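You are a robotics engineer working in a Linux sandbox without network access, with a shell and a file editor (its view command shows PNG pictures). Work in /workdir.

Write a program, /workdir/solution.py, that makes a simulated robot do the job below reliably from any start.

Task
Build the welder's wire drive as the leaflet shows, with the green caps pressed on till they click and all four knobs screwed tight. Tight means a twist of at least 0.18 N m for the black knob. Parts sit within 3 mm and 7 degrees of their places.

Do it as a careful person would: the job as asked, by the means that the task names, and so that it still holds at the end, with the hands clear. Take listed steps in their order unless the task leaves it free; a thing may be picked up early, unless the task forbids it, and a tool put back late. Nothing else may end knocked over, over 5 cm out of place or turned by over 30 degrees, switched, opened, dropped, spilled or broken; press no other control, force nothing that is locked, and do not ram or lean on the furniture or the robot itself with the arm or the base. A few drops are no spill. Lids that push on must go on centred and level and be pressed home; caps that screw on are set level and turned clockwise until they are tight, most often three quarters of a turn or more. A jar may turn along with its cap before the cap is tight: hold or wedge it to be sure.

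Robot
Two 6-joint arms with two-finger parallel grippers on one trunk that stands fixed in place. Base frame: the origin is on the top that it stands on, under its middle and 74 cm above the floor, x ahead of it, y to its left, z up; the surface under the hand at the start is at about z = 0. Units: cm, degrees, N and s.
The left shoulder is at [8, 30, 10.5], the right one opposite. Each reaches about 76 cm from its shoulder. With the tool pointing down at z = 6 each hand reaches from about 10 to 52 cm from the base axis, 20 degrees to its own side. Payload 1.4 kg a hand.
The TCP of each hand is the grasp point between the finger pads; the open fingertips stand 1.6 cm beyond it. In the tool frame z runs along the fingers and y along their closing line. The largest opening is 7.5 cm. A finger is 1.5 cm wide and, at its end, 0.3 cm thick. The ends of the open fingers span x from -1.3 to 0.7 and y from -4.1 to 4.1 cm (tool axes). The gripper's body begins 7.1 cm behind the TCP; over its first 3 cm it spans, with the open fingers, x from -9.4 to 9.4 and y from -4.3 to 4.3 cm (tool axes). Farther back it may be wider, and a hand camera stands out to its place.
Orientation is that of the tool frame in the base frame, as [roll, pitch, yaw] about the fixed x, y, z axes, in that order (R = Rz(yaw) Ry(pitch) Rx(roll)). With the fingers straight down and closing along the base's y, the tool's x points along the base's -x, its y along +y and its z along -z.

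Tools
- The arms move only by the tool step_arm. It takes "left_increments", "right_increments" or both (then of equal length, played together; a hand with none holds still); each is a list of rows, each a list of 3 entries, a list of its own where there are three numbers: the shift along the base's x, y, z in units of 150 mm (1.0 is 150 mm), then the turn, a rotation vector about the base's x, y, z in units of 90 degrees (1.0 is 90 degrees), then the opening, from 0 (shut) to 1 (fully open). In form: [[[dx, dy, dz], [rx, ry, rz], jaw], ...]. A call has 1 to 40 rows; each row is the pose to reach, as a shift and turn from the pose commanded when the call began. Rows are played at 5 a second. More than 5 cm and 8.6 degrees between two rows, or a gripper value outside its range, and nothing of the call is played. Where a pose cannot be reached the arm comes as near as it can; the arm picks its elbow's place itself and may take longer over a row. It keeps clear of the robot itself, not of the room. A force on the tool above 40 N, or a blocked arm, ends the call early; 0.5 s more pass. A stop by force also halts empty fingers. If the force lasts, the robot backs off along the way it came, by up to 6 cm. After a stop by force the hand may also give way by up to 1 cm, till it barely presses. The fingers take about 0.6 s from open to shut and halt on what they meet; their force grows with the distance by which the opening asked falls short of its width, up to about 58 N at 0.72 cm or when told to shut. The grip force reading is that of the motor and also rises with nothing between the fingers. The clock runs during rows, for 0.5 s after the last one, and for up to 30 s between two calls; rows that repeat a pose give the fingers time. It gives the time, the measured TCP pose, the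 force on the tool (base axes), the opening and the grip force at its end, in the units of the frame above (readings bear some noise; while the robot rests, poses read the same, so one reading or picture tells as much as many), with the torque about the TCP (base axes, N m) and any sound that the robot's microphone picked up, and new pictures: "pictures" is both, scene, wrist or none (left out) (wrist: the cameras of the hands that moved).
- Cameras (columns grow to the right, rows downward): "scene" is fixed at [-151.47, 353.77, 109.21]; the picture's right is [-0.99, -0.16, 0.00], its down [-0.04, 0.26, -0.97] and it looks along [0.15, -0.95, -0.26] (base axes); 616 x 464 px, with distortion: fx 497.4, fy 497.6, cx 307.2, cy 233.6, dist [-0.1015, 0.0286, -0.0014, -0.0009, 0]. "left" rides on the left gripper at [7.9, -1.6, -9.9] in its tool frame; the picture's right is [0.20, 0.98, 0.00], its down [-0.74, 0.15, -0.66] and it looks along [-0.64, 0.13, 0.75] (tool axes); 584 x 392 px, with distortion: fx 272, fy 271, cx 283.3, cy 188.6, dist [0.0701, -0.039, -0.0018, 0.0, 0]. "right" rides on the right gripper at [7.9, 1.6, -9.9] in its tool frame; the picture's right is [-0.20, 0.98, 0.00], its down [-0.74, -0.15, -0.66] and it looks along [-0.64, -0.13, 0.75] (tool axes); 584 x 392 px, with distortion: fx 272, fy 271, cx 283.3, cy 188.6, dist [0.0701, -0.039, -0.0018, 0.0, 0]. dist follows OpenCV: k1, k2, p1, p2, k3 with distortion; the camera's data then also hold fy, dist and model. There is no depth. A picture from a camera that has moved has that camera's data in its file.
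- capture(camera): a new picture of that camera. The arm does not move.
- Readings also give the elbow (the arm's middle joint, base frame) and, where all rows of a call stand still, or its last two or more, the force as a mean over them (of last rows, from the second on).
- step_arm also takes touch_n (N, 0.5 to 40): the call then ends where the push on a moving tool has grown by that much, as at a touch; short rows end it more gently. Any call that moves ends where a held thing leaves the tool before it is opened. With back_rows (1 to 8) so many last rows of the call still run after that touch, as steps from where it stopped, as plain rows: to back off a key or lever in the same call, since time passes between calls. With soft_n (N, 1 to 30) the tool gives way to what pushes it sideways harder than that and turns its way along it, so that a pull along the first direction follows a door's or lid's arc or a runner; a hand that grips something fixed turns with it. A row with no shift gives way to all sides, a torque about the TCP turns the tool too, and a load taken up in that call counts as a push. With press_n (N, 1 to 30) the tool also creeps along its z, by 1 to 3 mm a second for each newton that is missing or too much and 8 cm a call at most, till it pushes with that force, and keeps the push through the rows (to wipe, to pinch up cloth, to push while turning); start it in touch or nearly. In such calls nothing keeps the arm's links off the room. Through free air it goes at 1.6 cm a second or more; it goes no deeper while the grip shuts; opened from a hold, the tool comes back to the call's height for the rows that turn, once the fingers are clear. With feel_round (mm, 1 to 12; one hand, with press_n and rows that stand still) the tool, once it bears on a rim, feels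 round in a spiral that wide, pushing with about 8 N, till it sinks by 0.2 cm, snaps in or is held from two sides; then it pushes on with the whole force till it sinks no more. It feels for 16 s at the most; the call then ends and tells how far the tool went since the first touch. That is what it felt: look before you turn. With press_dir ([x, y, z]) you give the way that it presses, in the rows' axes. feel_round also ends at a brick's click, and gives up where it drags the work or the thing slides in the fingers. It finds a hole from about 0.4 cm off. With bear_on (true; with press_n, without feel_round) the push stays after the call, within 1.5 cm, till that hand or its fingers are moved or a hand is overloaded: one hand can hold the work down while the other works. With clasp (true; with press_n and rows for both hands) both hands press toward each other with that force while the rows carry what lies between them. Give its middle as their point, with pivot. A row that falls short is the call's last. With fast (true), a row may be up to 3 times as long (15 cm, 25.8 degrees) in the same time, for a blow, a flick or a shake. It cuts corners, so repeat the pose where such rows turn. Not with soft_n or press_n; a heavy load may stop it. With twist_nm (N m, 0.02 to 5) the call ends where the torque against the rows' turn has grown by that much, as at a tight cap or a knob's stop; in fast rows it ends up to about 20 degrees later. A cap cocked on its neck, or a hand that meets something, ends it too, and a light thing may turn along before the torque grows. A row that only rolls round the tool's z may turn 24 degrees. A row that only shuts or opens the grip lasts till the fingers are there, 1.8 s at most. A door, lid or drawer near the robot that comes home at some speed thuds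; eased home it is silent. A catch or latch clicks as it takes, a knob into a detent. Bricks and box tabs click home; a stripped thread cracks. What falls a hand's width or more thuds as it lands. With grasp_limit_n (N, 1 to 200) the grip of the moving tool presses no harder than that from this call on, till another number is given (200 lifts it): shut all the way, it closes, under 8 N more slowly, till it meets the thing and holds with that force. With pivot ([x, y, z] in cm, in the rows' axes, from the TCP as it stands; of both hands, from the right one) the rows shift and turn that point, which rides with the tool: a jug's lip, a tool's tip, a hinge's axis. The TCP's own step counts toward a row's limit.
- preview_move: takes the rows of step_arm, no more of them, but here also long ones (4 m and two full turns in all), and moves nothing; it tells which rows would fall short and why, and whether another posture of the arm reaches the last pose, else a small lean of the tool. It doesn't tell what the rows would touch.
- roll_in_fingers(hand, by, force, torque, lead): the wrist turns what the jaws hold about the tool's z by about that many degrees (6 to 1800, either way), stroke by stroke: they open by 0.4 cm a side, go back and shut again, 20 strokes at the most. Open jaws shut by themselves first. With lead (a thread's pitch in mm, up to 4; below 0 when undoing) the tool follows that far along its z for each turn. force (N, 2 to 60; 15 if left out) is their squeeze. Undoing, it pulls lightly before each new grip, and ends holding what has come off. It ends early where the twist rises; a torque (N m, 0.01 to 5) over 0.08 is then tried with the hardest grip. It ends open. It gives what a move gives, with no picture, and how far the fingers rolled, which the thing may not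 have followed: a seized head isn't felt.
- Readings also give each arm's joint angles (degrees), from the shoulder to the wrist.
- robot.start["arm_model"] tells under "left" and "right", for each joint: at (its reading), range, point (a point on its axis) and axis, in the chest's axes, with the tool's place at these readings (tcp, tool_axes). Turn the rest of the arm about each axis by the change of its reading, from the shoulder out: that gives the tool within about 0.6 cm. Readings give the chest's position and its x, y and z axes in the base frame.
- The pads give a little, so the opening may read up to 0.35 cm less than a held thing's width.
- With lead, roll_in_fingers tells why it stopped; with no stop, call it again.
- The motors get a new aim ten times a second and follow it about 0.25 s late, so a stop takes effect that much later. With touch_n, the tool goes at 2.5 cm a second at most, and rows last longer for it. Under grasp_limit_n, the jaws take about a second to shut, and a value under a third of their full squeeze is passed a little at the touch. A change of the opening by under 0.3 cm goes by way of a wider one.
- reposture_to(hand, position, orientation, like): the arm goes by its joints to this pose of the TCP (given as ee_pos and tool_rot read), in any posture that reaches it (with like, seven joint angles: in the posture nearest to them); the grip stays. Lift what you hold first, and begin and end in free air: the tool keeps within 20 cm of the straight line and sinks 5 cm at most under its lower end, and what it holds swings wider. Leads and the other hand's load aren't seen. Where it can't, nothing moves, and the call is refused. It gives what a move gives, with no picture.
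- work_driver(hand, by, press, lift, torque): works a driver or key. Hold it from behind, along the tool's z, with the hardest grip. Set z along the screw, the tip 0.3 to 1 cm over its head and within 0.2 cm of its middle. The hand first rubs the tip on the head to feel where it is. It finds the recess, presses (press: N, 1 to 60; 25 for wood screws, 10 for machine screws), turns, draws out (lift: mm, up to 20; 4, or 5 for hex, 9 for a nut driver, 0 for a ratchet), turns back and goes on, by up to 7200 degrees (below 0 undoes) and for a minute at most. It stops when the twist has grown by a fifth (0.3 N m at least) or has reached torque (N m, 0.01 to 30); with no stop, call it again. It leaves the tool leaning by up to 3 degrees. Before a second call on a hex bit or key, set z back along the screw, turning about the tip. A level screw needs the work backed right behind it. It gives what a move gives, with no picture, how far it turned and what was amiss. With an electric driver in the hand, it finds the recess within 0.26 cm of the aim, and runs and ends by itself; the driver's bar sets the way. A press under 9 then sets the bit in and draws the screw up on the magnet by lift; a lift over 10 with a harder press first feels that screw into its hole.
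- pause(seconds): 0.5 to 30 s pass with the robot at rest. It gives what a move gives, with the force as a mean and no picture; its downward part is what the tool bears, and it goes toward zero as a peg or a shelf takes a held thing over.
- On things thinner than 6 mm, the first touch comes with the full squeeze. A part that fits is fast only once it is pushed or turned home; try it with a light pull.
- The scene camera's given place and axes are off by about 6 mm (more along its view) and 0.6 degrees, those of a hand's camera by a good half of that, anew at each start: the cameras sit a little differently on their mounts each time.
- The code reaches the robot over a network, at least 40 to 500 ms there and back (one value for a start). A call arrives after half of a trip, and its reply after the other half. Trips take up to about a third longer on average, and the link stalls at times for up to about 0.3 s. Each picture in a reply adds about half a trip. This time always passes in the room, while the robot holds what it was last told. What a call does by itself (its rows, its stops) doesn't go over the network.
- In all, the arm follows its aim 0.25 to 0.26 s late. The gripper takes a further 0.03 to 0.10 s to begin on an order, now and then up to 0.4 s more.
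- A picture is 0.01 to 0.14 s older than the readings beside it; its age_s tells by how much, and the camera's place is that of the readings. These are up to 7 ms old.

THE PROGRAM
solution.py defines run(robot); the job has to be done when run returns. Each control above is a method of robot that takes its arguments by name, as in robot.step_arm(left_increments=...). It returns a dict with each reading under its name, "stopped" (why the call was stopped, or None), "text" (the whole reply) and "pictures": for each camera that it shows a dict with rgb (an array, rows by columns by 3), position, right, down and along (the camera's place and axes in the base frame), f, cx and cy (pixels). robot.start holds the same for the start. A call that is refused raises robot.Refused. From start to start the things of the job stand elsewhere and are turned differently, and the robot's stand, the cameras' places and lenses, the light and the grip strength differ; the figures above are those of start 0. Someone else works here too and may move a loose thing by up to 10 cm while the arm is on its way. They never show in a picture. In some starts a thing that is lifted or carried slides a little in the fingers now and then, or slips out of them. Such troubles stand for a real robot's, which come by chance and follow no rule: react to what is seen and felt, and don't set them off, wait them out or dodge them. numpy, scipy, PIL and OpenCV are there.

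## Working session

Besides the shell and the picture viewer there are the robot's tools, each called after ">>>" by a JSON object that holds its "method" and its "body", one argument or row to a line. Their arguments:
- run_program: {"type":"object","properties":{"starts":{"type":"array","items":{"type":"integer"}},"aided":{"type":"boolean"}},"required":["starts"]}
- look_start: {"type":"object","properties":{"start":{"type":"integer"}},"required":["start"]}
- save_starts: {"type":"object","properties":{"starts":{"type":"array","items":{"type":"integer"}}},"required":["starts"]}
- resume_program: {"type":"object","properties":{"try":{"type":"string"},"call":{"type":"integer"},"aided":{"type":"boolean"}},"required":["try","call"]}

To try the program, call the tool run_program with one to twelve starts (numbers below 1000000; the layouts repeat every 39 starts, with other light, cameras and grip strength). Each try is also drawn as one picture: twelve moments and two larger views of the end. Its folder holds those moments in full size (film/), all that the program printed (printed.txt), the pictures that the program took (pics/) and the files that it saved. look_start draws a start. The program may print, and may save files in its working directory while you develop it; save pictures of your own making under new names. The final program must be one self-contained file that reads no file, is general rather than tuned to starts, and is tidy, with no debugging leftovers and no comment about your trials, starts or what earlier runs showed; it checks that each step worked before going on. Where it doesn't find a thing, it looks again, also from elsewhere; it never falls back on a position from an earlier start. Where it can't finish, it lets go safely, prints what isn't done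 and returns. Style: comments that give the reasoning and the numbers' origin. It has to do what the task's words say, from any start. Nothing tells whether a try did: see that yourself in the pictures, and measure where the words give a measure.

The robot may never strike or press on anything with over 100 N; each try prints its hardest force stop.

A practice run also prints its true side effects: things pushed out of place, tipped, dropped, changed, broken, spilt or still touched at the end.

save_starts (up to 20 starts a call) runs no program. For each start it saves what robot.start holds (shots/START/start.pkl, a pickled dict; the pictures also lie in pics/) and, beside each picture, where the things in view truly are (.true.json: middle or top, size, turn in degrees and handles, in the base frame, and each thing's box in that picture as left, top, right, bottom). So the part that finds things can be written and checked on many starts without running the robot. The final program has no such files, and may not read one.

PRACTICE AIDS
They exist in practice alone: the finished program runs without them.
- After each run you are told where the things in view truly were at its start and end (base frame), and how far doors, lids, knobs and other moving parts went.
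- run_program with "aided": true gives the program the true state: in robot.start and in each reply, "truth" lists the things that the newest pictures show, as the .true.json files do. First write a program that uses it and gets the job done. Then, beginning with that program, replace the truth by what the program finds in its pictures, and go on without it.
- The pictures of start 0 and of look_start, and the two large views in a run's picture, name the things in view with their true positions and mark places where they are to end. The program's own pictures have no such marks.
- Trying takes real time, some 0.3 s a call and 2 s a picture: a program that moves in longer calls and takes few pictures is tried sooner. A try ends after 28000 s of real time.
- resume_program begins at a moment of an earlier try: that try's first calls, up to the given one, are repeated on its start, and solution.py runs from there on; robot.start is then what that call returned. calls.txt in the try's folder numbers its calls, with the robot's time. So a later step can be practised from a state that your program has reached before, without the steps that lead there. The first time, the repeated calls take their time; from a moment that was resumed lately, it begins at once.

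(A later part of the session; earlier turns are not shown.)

```bash
cd /workdir && wc -l src/* && cat src/e_arm.py src/g_bench.py
```

```text
   157 src/a_geom.py
    88 src/b_shape.py
   167 src/c_models.py
   209 src/d_view.py
   257 src/e_arm.py
   168 src/f_find.py
   260 src/g_bench.py
    87 src/h_ways.py
   193 src/i_grasps.py
   126 src/j_job.py
    34 src/k_seats.py
   314 src/l_fitter.py
   138 src/m_run.py
    36 src/x_basic.py
    73 src/x_dev.py
    17 src/x_far.py
     6 src/x_full.py
    16 src/x_prev.py
    12 src/x_prev2.py
    10 src/x_prev3.py
    16 src/x_probe.py
    16 src/x_rub.py
     7 src/x_run10.py
    18 src/x_run11.py
    59 src/x_run12.py
    39 src/x_run13.py
    51 src/x_run8.py
    17 src/x_run9.py
     6 src/x_survey.py
  2597 total


# ----------------------------------------------------------------------------
# An arm. Poses are given as they truly are; the calibration turns them into motor readings.
# ----------------------------------------------------------------------------
ELBOW, HAND = 6, 14  # where these begin in an arm's list of balls


class Trouble(Exception):
    """A step did not work; the caller looks again and tries anew."""


class Calibration:
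    """How the true arm differs from its readings, learnt from pictures of the drive's body."""

    # One sigma of: six joint offsets, four sags in degrees per N m, the hand's shift and turn, and the stand's.
    # The stand is loose sideways because the first sight of the body, errors and all, fixes the map's frame.
    SPREAD = np.r_[[2.5] * 6, 0.1, 0.1, 0.6, 0.6, [0.15] * 3, [0.4] * 3, 2.5, 2.5, 0.25, 0.7, 0.7, 4]

    def __init__(self, model):
        self.model = model
        self.sightings = []
        self.adopt(np.zeros(len(self.SPREAD)))

    def adopt(self, state):
        self.state, errors = state, state * self.SPREAD
        self.offsets, self.sag = errors[:6], np.pad(errors[6:10], 1)
        self.hand = moved(np.eye(4), errors[10:16], np.zeros(3))
        self.stand = moved(np.eye(4), errors[16:], self.model.base)

    def load(self, q):
        """Roughly the torque of the arm's weight on each joint in N m: four masses of 0.7 to 1.4 kg."""
        model, frames = self.model, self.model.frames(q)
        masses = ((1, 1.4, model.points[1:3].mean(0)), (2, 1.0, model.points[2:4].mean(0)),
                  (3, 0.85, model.points[4]), (5, 0.7, apply(model.tool, (-4, 0, -10))))
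        torques = []
        for joint, frame in enumerate(frames):
            pivot = apply(frame, model.points[joint])
            lever = sum(mass * (apply(frames[link], at) - pivot) for link, mass, at in masses if link >= joint)
            torques.append(0.0981 * np.sum(np.cross(Z, lever) * (frame[..., :3, :3] @ model.axes[joint]), -1))
        return np.stack(torques, -1)

    def forward(self, q):
        return self.stand @ self.model.forward(q + self.offsets + self.sag * self.load(q)) @ self.hand

    def inverse(self, T, rough=False):
        q = self.model.inverse(inv(self.stand) @ T @ inv(self.hand)) - self.offsets
        return q if rough else q - self.sag * self.load(q)

    def fit(self, sightings):
        """Adopt the state that best explains these sightings. Gives half the sum of the squared misfits, in sigmas."""
        joints, poses, points, weights = map(np.array, zip(*sightings))

        def misfit(state):
            self.adopt(state)
            errors = self.forward(joints) @ inv(poses)
            misses = np.hstack([apply(errors, points[:, None])[:, 0] - points, rotvec(errors)])
            return np.r_[(weights @ misses[..., None]).ravel(), state]

        best = least_squares(misfit, self.state, method="lm", ftol=1e-3)
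        self.adopt(best.x)
        return best.cost

    def learn(self, q, T, about, information):
        """Add that the tool was truly at T, as judged from a thing at `about`, and fit all sightings anew."""
        play = spread_of(0.06, 0.15, about - T[:3, 3])  # the joints' play, which no model can take up
        doubt, sightings = inv(information + 1e-6 * np.eye(6)) + play @ play.T, self.sightings
        sightings.append((q, T, about, inv(np.linalg.cholesky(doubt))))
        # Sound sightings cost about 3 each. While they are few, a single stray one would spoil the fit.
        if self.fit(sightings) > 60 and 2 < len(sightings) < 8:
            del sightings[min(range(len(sightings)), key=lambda n: self.fit(sightings[:n] + sightings[n + 1:]))]
            self.fit(sightings)


class Arm:
    def __init__(self, link, name):
        self.link, self.name = link, name
        self.mirror = 1 if name == "right" else -1
        start = link.reply
        chest = pose(np.array(start["chest axes"]).T, start["chest position"])
        self.model = Kinematics(start["arm_model"][name], chest)
        self.calibration = Calibration(self.model)
        self.aim, self.opening = self.joints, self.width
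        self.held = self.hold = None  # a part in the fingers, and the tool's pose in that part's frame
        picture = start["pictures"][name]
        axes = Rotation.from_matrix(np.array([picture[key] for key in ("right", "down", "along")]).T).as_matrix()
        self.mount = inv(self.read_pose) @ pose(axes, picture["position"])
        self.mounts, self.casts = [], []
        self.view = self.find_mount(picture)

    def reading(self, key):
        return self.link.reply[f"{self.name}_{key}"]

    @property
    def read_pose(self):
        return pose(Rotation.from_euler("xyz", self.reading("tool_rot"), degrees=True).as_matrix(), self.reading("ee_pos"))

    @property
    def joints(self):
        return self.model.inverse(self.read_pose)

    @property
    def tool(self):
        return self.calibration.forward(self.joints)

    @property
    def width(self):
        return self.reading("width")

    @property
    def base(self):
        return apply(self.calibration.stand, self.model.base)

    def fingers(self, view, margin=0.08):
        """The gripper as it blocks this view."""
        return gripper(round(self.width, 1), self.mirror), view.camera @ inv(self.mount), margin

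    def blockers(self, view):
        return [self.fingers(view)] + ([(self.held.shape, self.held.T, 0.1)] if self.held else [])

    def view_of(self, picture, camera):
        """The mat fills much of most pictures, so its colour tells this camera's cast."""
        view = View(picture, camera, np.median(self.casts or [0.0], 0))
        mat = opened(view.colours(False) == MAT, 6)
        if mat.mean() > 0.05:
            self.casts.append(view.cast + np.median(view.ratios[mat], 0) - COLOURS[MAT])
        return view

    def find_mount(self, picture):
        """Find where the camera truly sits on the hand from the fingers' outline in its picture."""
        view, shape = self.view_of(picture, self.mount), gripper(round(self.width, 2), self.mirror)
        match = view.fit(shape, np.eye(4), spread_of(0.3, 0.2, shape.middle - view.eye))
        self.mounts.append((match.support, inv(match.T) @ self.mount))
        self.mount = max(self.mounts, key=lambda found: found[0])[1]
        return view.seen_from(self.tool @ self.mount)

    def picture(self):
        return self.link.robot.capture(camera=self.name)["pictures"][self.name]

    def look(self):
        self.view = self.view_of(self.picture(), self.tool @ self.mount)
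        return self.view

    def balls(self, q, width, as_read=False):
        """The centres and radii of balls that make up the arm: one for its foot, five for the upper arm, then the rest."""
        frames = self.model.frames(q if as_read else q + self.calibration.offsets)
        stand, tool = (np.eye(4), self.model.forward(q)) if as_read else (self.calibration.stand, self.calibration.forward(q))
        joints = np.stack([apply(stand @ frames[n], self.model.points[n]) for n in range(5)], -2)
        along, hand = np.r_[0, np.arange(1, 3, 0.2), 3, 3.5, 4], hand_balls(width, self.mirror)
        links = np.maximum(1 - abs(along[:, None] - np.arange(5)), 0) @ joints
        radii = np.interp(along, (0, 1, 1.2, 1.4, 1.6, 2.8, 3), (5.0, 4.6, 4.0, 4.0, 3.3, 3.2, 4.0))
        return np.concatenate([links, apply(tool, hand[:, :3])], -2), np.r_[radii, hand[:, 3]]

    def bulk(self, q, width):
        """The balls that have to keep off the room. The links bulge to 5.5 cm at their motors."""
        points, radii = self.balls(q, width)
        radii[:HAND] = 5.5
        return points[..., ELBOW:, :], radii[ELBOW:]

    def rows(self, postures, opening):
        """Postures as the rows of a call. They count from the last command, the `aim`."""
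        start, jaw = self.model.forward(self.aim), float(np.clip(opening / 7.5, 0, 1))
        return {f"{self.name}_increments": [[((T - start)[:3, 3] / 15).tolist(), (rotvec(T @ inv(start)) / 90).tolist(), jaw]
                                            for T in self.model.forward(np.array(postures))]}

    def may_pass(self, tools, opening):
        """Ask the robot whether it would let the tool through a few poses. Three rows before them lead there in free air."""
        way = self.calibration.inverse(np.array(tools))
        lead = np.linspace(self.aim, [way[0, 0], 0, 100, 70, 90, way[0, 5]], 4)[1:]
        with contextlib.suppress(self.link.robot.Refused):
            return not re.match("[^(]*[4-9]", self.link.robot.preview_move(**self.rows([*lead, *way], opening))["text"])

    def play(self, postures, opening=None, **options):
        """Play postures, and tell whether all were played."""
        self.opening = self.opening if opening is None else opening
        for first in range(0, len(postures), 40):
            batch = np.array(postures[first:first + 40])
            reply = self.link.call("step_arm", **self.rows(batch, self.opening), **options)
            if reply["stopped"] or "out of reach" in reply["text"]:
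                self.aim = self.joints
                return False
            self.aim = batch[-1]
        return True

    def follow(self, corners, opening=None):
        """Go through these postures on straight lines in joint space, within the limits of a row."""
        postures, start = [], self.aim
        for end in corners:
            poses = self.model.forward(np.linspace(start, end, 9))
            count = int(8 * max(max(np.divide(gap(A, B), (4.0, 7.5))) for A, B in zip(poses, poses[1:]))) + 1
            postures += list(np.linspace(start, end, count + 1)[1:])
            start = end
        whole = self.play(postures + postures[-1:] * max(5 - len(postures), 1), opening)
        # No reading gives the command, but in free air a joint comes to rest within 1.3 degrees of it.
        self.aim = np.clip(self.aim, self.joints - 1.3, self.joints + 1.3)
        return whole

    def slide(self, T, step=1.0, rest=0, **options):
        """Go to T on a straight line, so many cm a row, and stay there for `rest` rows."""
        start = self.calibration.forward(self.aim)
        count = int(max(np.divide(gap(start, T), (step, 6.0)))) + 1
        poses = np.array([blend(start, T, min(n / count, 1)) for n in range(1, count + rest + 1)])
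        postures = list(itertools.takewhile(lambda q: self.model.margin(q) > -2, self.calibration.inverse(poses)))
        return self.play(postures, **options) and len(postures) == len(poses)

    def shift(self, by, step=0.4, **options):
        """Move the command by so much, into whatever may be in the way."""
        return self.slide(shifted(self.calibration.forward(self.aim), by), step, **options)

    def rub(self):
        """Rub with about 3 N on what the tool bears on, along a growing seven-pointed star. Tells whether it sank in."""
        start, middle, swing = self.tool, -0.65 * Z, 0.6
        for n in range(16):
            way, radius = rot(Z, 1080 / 7 * n) @ X, 0.17 + 0.015 * n
            self.slide(shifted(start, middle + swing * way), 0.25)
            went = self.tool[:3, 3] - start[:3, 3]
            log('    rub', f'{swing:.2f} {went @ way:.2f}', went, rotvec(self.tool @ inv(start)), self.reading('wrist_force'))
            if went[2] < -0.25:
                return True
            # Friction shortens the strokes and the soft wrist slants them, so the command learns to make up for both.
            swing = np.clip(swing + 0.5 * (radius - went @ way), 0.4, 1.3)
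            middle = np.clip(middle - 0.25 * went * [1, 1, 0], -0.65, 0.65)
        return False

    def reach(self, T, tolerance=0.1):
        """Go to T, and work off what friction leaves of the way. More than 1.5 cm in all is not friction."""
        whole, added = self.slide(T, rest=1), 0
        for n in range(7):
            short = T[:3, 3] - self.tool[:3, 3]
            added += short
            if not whole or norm(short) < tolerance + 0.04 * max(n - 2, 0) or norm(added) > 1.5:
                break
            whole = self.play([self.aim + self.calibration.inverse(T) - self.joints] * 2)
        return whole

    def raised(self, q, height):
        """The posture with the tool lifted from the shoulder, which no limit of the wrist can hinder."""
        return q - np.degrees(height / norm(self.model.forward(q)[:2, 3] - self.model.base[:2])) * np.eye(6)[1]

    def grip(self, opening, **options):
        return self.play([self.aim], opening, **options)


class Link:
    """The robot, its newest readings, and how many caps it has heard click on and not pop off again."""

    def __init__(self, robot):
        self.robot, self.reply, self.clicks = robot, robot.start, 0

    def call(self, control, **arguments):
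        try:
            self.reply = getattr(self.robot, control)(**arguments)
        except self.robot.Refused as refusal:
            raise Trouble(f"{control} was refused: {refusal}") from refusal
        heard = " ".join(re.findall("heard:.*", self.reply["text"]))
        self.clicks += len(re.findall("snap|click", heard)) - heard.count("pop")
        return self.reply


# ----------------------------------------------------------------------------
# The bench: a map of the bare table, the drive's body and the parts.
# ----------------------------------------------------------------------------
BOARD_HEIGHT = 0.9
PLATE_REACH = BODY.corners.max(0)
SURROUND = box((-11, 13), (-13, 13), [0])  # the ground that the body mostly hides
CELL = 0.4
CELLS = grid(np.arange(-40, 85, CELL), np.arange(-110, 110, CELL), [0])[:, :, 0]


def depth_in(mask):
    """How far each cell lies inside the mask, in cm; below 0 outside."""
    inside, outside = (cv2.distanceTransform(side.astype(np.uint8), cv2.DIST_L2, 5) for side in (mask, ~mask))
    return CELL * np.clip(np.where(mask, inside - 0.5, 0.5 - outside), -200, 200)


def cells_round(points):
    """The cells in the hull of these points."""
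    return painted(CELLS.shape[1::-1], [(points - CELLS[0, 0])[:, 1::-1] / CELL])


def cell_of(points):
    index = np.clip(np.round((points - CELLS[0, 0])[..., :2] / CELL), 0, np.array(CELLS.shape[:2]) - 1).astype(int)
    return index[..., 0], index[..., 1]


class Floor:
    """What has been seen of the table. Whatever has not been seen bare is taken for an obstacle."""

    def __init__(self):
        self.mat, self.wood, self.looked, self.hunch = np.zeros((4, *CELLS.shape[:2]), np.float32)
        self.bare = np.zeros(CELLS.shape[:2], bool)
        self.unknown = ~self.bare
        self.board = self.blocked = self.tall = self.leaflet = self.beyond = depth_in(self.bare)

    def enter(self, view, colours):
        strong = grown(opened((colours > GREY) & (colours < HIDDEN), 4), 8)  # fringes of these may pass for wood
        bare = opened(colours <= WOOD, 3) & ~strong
        colours = np.where(bare | (colours == HIDDEN), colours, GREY)
        distance = np.linalg.norm(CELLS - view.eye, axis=2)
        near = (distance < 60) & ((CELLS - view.eye) @ view.camera[:3, 2] > 0.55 * distance)
        low, high = (view.sample(colours, CELLS[near] + z * Z, HIDDEN) for z in (0, BOARD_HEIGHT))
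        weight = (35 / distance[near]) ** 4  # near pictures are both sharper and better placed
        self.mat[near] += weight * ((low == MAT) | (high == MAT))
        self.wood[near] += weight * ((low == WOOD) & (high == WOOD))
        self.looked[near] += np.minimum(weight, 1.5) * (low != HIDDEN)
        self.bare[near] |= low == MAT

    def digest(self, home, explained, behind):
        """Turn the votes into distance maps. The masks: the robot's own room, cells with known things, cells behind the body."""
        numbers, areas = patches(opened(self.wood > self.mat, 2))
        board = np.zeros_like(self.bare)
        for number in np.unique(numbers[areas * CELL ** 2 > 120]):
            board |= cells_round(CELLS[numbers == number])
        self.board = depth_in(opened(board & (self.wood >= self.mat), 1))
        free = self.bare | (self.board > -1.2) & ((self.wood > 0) | (self.board < 0)) | explained
        free = patches(free)[1] * CELL ** 2 > 100
        self.unknown = opened(~free, 1)
        self.blocked = depth_in(opened(~free, 3))
        self.tall = depth_in(opened(~(free | home), 3))
        self.leaflet = depth_in(patches((self.tall > 0) & behind)[1] * CELL ** 2 > 300)
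        self.beyond = depth_in(~cells_round(CELLS[opened(free & self.bare, 6) | home | behind]))

    def suspect(self, point):
        """Something has gone from there, so the table round it is worth a new look."""
        near = np.exp(-(np.linalg.norm((CELLS - point)[..., :2], axis=2) / 14) ** 2)
        self.hunch = self.hunch / 2 + near
        self.looked *= np.where(near > 0.05, 0, 0.7)

    def height(self, point):
        return BOARD_HEIGHT * (self.board[cell_of(point)] > 0)

    def hides(self, points, eye, margin):
        """Whether a board, taken to be wider by the margin, lies between each point and the eye."""
        crossing = points + (eye - points) * (BOARD_HEIGHT - points[:, 2:]) / (eye[2] - points[:, 2:])
        return (points[:, 2] < BOARD_HEIGHT) & (self.board[cell_of(points)] < 1) & (self.board[cell_of(crossing)] > -margin)

    def above_ground(self, points, margin=0.0):
        """The distance to the table and to the boards, which are taken to be wider by the margin."""
        return np.minimum(points[..., 2], np.maximum(-self.board[cell_of(points)] - margin, points[..., 2] - BOARD_HEIGHT))

    def from_obstacles(self, points):
        """The distance to all unknown ground, which is taken to rise from its rim at 60 degrees.

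        In the robot's own room nothing is taller than 11 cm, or the hands could not have started there. The leaflet,
        27 cm tall, leans back at that slope but has upright sides. Beyond all the table seen there may be a wall.
        """
        cell, z = cell_of(points), points[..., 2]
        low, tall = (np.maximum(-depth[cell], 0.5 * (z - 1.5) - 0.87 * depth[cell]) for depth in (self.blocked, self.tall))
        card = np.maximum(-0.9 * self.leaflet[cell_of(points - 0.5 * z[..., None] * X)], z - 27)
        return np.min([np.maximum(low, z - 11), tall, card, -self.beyond[cell]], 0)


class Bench:
    def __init__(self, arms):
        self.arms, self.floor = arms, Floor()
        self.body, self.loose, self.built = None, [], []
        self.mishaps = []  # tool poses at which something went wrong
        self.flat = set(DISCS)  # only a fall can leave these kinds standing on their rims
        self.caution = 1.0  # the share of the usual margins that is kept; it sinks while no plan is found

    def things(self, but=None):
        """The (shape, pose) of all known things."""
        body = [] if self.body is None else [(BODY, self.body), (HOUSING, self.body)]
        return body + [(part.shape, part.T) for part in self.loose + self.built if part is not but]

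    def lose(self, part):
        if part in self.loose:
            self.loose.remove(part)
        self.floor.suspect(part.middle)

    def blockers(self, arm, view, but=None):
        return arm.blockers(view) + [(shape, T, -0.05) for shape, T in self.things(but)] + [(self.floor, np.eye(4), 0.2)]

    def digest(self):
        # The robot's room reaches as far as its hands stand at the start, and as wide as they are when rolled.
        home = np.vstack([apply(arm.calibration.stand, arm.model.base + box((-35, 44), (-12, 12), [0])) for arm in self.arms])
        explained = cells_round(apply(self.body, SURROUND))
        for part in self.loose:
            explained |= cells_round(part.middle + circle(part.shape.radius + 0.8, 0))
        self.floor.digest(cells_round(home), explained, cells_round(apply(self.body, box((15, 60), (-30, 30), [0]))))

    def clearance(self, points, but=None, reach=4.0):
        """The distance from each point to all but the ground and the robot, exact up to `reach`."""
        flat = points.reshape(-1, 3)
        clear = self.floor.from_obstacles(flat)
        low, high = flat.min(0), flat.max(0)
        for shape, T in self.things(but):
            middle = apply(T, shape.middle)
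            if norm(np.clip(middle, low, high) - middle) < shape.radius + reach:
                local = apply(inv(T), flat)
                near = (abs(local - shape.middle) < shape.corners.max(0) - shape.middle + reach).all(1)
                clear[near] = np.minimum(clear[near], shape.distance(local[near]))
        return clear.reshape(points.shape[:-1])

    def ground(self, view, pixel, height, on_plate=False):
        """Where a pixel's ray meets something `height` above the plate, or above a board or the table."""
        level = PLATE_HEIGHT + 0.3 if on_plate else self.floor.height(view.at_height(pixel, BOARD_HEIGHT / 2 + height))
        return view.at_height(pixel, level + height)

    def lies(self, view, pixel, kind, on_plate):
        """All ways in which such a part can lie at that pixel: flat, or tipped over the edge of a board."""
        shape = SHAPES[kind]
        for rest in rests(kind)[:1 if kind in self.flat else None]:
            height = apply(rest, shape.middle)[2]
            point = self.ground(view, pixel, height, on_plate)
            stands = [pose(None, point - height * Z)]
            if abs(self.floor.board[cell_of(point)]) < 1.5 and not on_plate:  # the map is no surer than that of a board's edge
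                stands = [pose(None, view.at_height(pixel, level + height) - height * Z) for level in (0, BOARD_HEIGHT)]
            if abs(self.floor.board[cell_of(point)] + shape.radius / 2) < shape.radius / 2 + 0.8:
                around = circle(1.5, 0, 8)[:-1]
                edge = unit(np.cross(self.floor.board[cell_of(point + around)] @ around, Z))
                for tip in [rot(edge, min(42 / shape.radius, 28))] + [rot(edge, 38)] * (kind not in ROUND):
                    stands.append(pose(tip, view.at_height(pixel, height + 0.5) - height * tip[:, 2]))
            step = 360 if kind in ROUND and abs(rest[2, 2]) > 0.9 else 15
            for stand in stands:
                yield from stand @ spins(step, 180 if kind == "orange" and abs(rest[2, 2]) > 0.9 else 360) @ rest

    def measure(self, arm, view, part, but=None, shift=0.2, turn=7.0):
        """Fit a part's edges. Its distance is the most doubtful; it can lean only at a board's edge or on the body."""
        uneven = abs(self.floor.board[cell_of(part.middle)]) < part.shape.radius + 0.8 or part.on_body
        lean = turn if uneven else 1.0
        spin = 10 * part.T[:3, 2] * (part.kind == "knob")
        spread = np.c_[spread_of(shift, (lean, lean, turn)), np.r_[0.3 * unit(part.middle - view.eye), 0, 0, 0], np.r_[0, 0, 0, spin]]
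        return view.fit(part.shape, part.T, spread, self.blockers(arm, view, but or part))

    def settle(self, view, part):
        """A part's size gives its distance to 0.35 cm, the ground under it to 0.15. Weigh the two, if it lies flat."""
        rest, middle = rests(part.kind)[part.rest], part.middle
        up, ray = part.T[:3, :3] @ rest[2, :3], middle - view.eye
        bottom = middle[2] - apply(rest, part.shape.middle)[2]
        at_edge = abs(self.floor.board[cell_of(middle)]) < 1
        above = bottom - (BOARD_HEIGHT * (bottom > BOARD_HEIGHT / 2) if at_edge else self.floor.height(middle))
        if angle(up, Z) < 6 and abs(above) < 0.8:
            part.T = shifted(turned(part.T, swing(up, Z), middle), -0.75 * above * ray / ray[2])

    def identify(self, arm, blob, kinds, known, on_plate):
        """The part that best explains a blob, or None. Silhouettes make a short list; edges decide."""
        view, best = blob.view, []
        guesses = [(*blob.overlap(kind, T), kind, T) for kind in kinds for T in self.lies(view, blob.pixel, kind, on_plate)]
        guesses.sort(key=lambda guess: -guess[0])
        for score, pixel, kind, T in itertools.takewhile(lambda guess: guess[0] > max(0.55, guesses[0][0] - 0.15), guesses):
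            part = Part(kind, T, score=score)
            rivals = [other for other in best if (other.kind, other.rest) == (kind, part.rest) and abs(other.T - T)[2, 3] < 0.8]
            apart = 0 if kind in ROUND and abs(T[2, 2]) > 0.8 else 25
            if len(rivals) < 2 + 2 * (kind in ("orange", "yellow", "knob")) and all(gap(other.T, T)[1] > apart for other in rivals):
                part.T = shifted(T, view.at_height(pixel, part.middle[2]) - part.middle)
                best.append(part)
        best += [Part(known.kind, known.T)] if known else []
        for part in best:
            match = self.measure(arm, view, part, known)
            part.T, part.distance = match.T, norm(part.middle - view.eye)
            part.score = blob.odds(part, match)
            if known and part.resembles(known):  # earlier pictures count too, far ones less
                part.score += known.lead * min(part.distance / known.distance, 1) ** 2 * (part.score > -2)
            self.settle(view, part)
        found = max((part for part in best if part.score > 0), key=lambda part: part.score, default=None)
        if found:
            found.lead = min([6, found.score] + [found.score - part.score for part in best if not part.resembles(found)])
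        return found

    def notice(self, arm, view, anew=None):
        """Bring the map and the loose parts up to date from a picture. The part `anew` is measured in any case."""
        hidden = view.silhouette(*arm.fingers(view)[:2])
        for part in self.built + [arm.held] * bool(arm.held):
            hidden |= view.silhouette(part.shape, part.T)
        seen = view.colours(grown(hidden, 5))
        plate = view.silhouette(BODY, self.body)
        on_table = np.where(grown(plate | view.silhouette(HOUSING, self.body), 3) & (seen == GREY), HIDDEN, seen)
        on_body, light = np.where(grown(~plate, 3), on_table, seen), lightness(view, seen)
        self.floor.enter(view, on_table)
        self.digest()
        taken = np.zeros_like(hidden)

        def confirm(family, own):
            """Forget known parts whose place is bare, and pass over those that have been seen better before."""
            for part in [part for part in self.loose if part.kind in family[1] and not part.on_body]:
                area, distance = view.silhouette(part.shape, part.T), norm(part.middle - view.eye)
                shown = view.shows(apply(part.T, part.shape.corners), [(BULK, self.body, 0)]).mean()
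                if shown < 0.8 or np.mean(seen[area] != HIDDEN) < 0.7:
                    continue
                if distance < 1.3 * part.distance + 15 and own[grown(area, 3)].mean() < 0.08:
                    self.lose(part)
                elif distance > 0.8 * part.distance and own[area].mean() > 0.45 and part is not anew:
                    taken[grown(area, 2)] = True

        def discover(family, own, thinnest):
            """Find out what the blobs of this mask are."""
            for pixel, half in thick_points(own):
                bare = np.mean(on_table[painted(view.size, [pixel + circle(2 * half + 6, 0)[:, :2]]) & ~own] <= WOOD)
                on_plate = bare < 0.25 and (abs(apply(inv(self.body), self.ground(view, pixel, 0.8, True))) < PLATE_REACH).all()
                point = self.ground(view, pixel, 0.8, on_plate)
                if (taken[int(pixel[1]), int(pixel[0])] or norm(point - view.eye) > 52
                        or not thinnest < half / view.scale(point) < 3.3 or bare < 0.25 and not on_plate):
                    continue
                known = min((part for part in self.loose if part.kind in family[1]
                             and norm(np.cross(part.middle - point, view.rays(pixel))) < part.shape.radius + 0.7),
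                            key=lambda part: norm(part.middle - point), default=None)
                # Grey parts are round, and may touch other grey things in the picture.
                blob = Blob(view, on_body if on_plate else on_table, own, pixel, half * (1.5 if GREY in family[0] else 9), point)
                kinds = [kind for kind in likely_kinds(view, light, family[1], pixel, half)
                         if sum(part.kind == kind for part in self.built) < KIT[kind]]
                found = self.identify(arm, blob, kinds, known, on_plate)
                if found and all(norm(found.middle - part.middle) > 1.5 for part in self.built):
                    taken[grown(view.silhouette(found.shape, found.T), 2)] = True
                    if known is None:
                        self.loose.append(found)
                    elif found.distance < 1.2 * known.distance or known is anew or norm(found.middle - known.middle) > 1.5:
                        vars(known).update(vars(found), failures=known.failures)

        for family in FAMILIES:
            mask = family_mask(on_table, family) & ~taken
            confirm(family, mask)
            discover(family, mask, 0.35)
        # Black parts stand out from the leaflet and the plate only by being darker, and their undersides mirror the mat.
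        black = np.isin(on_body, (GREY, YELLOW, BRASS)) & (light < 0.8) | (on_body <= WOOD) & (light < 0.36)
        discover(FAMILY["knob"], family_mask(np.where(black, GREY, MAT), FAMILY["knob"]) & ~taken, 0.65)
        self.digest()
```

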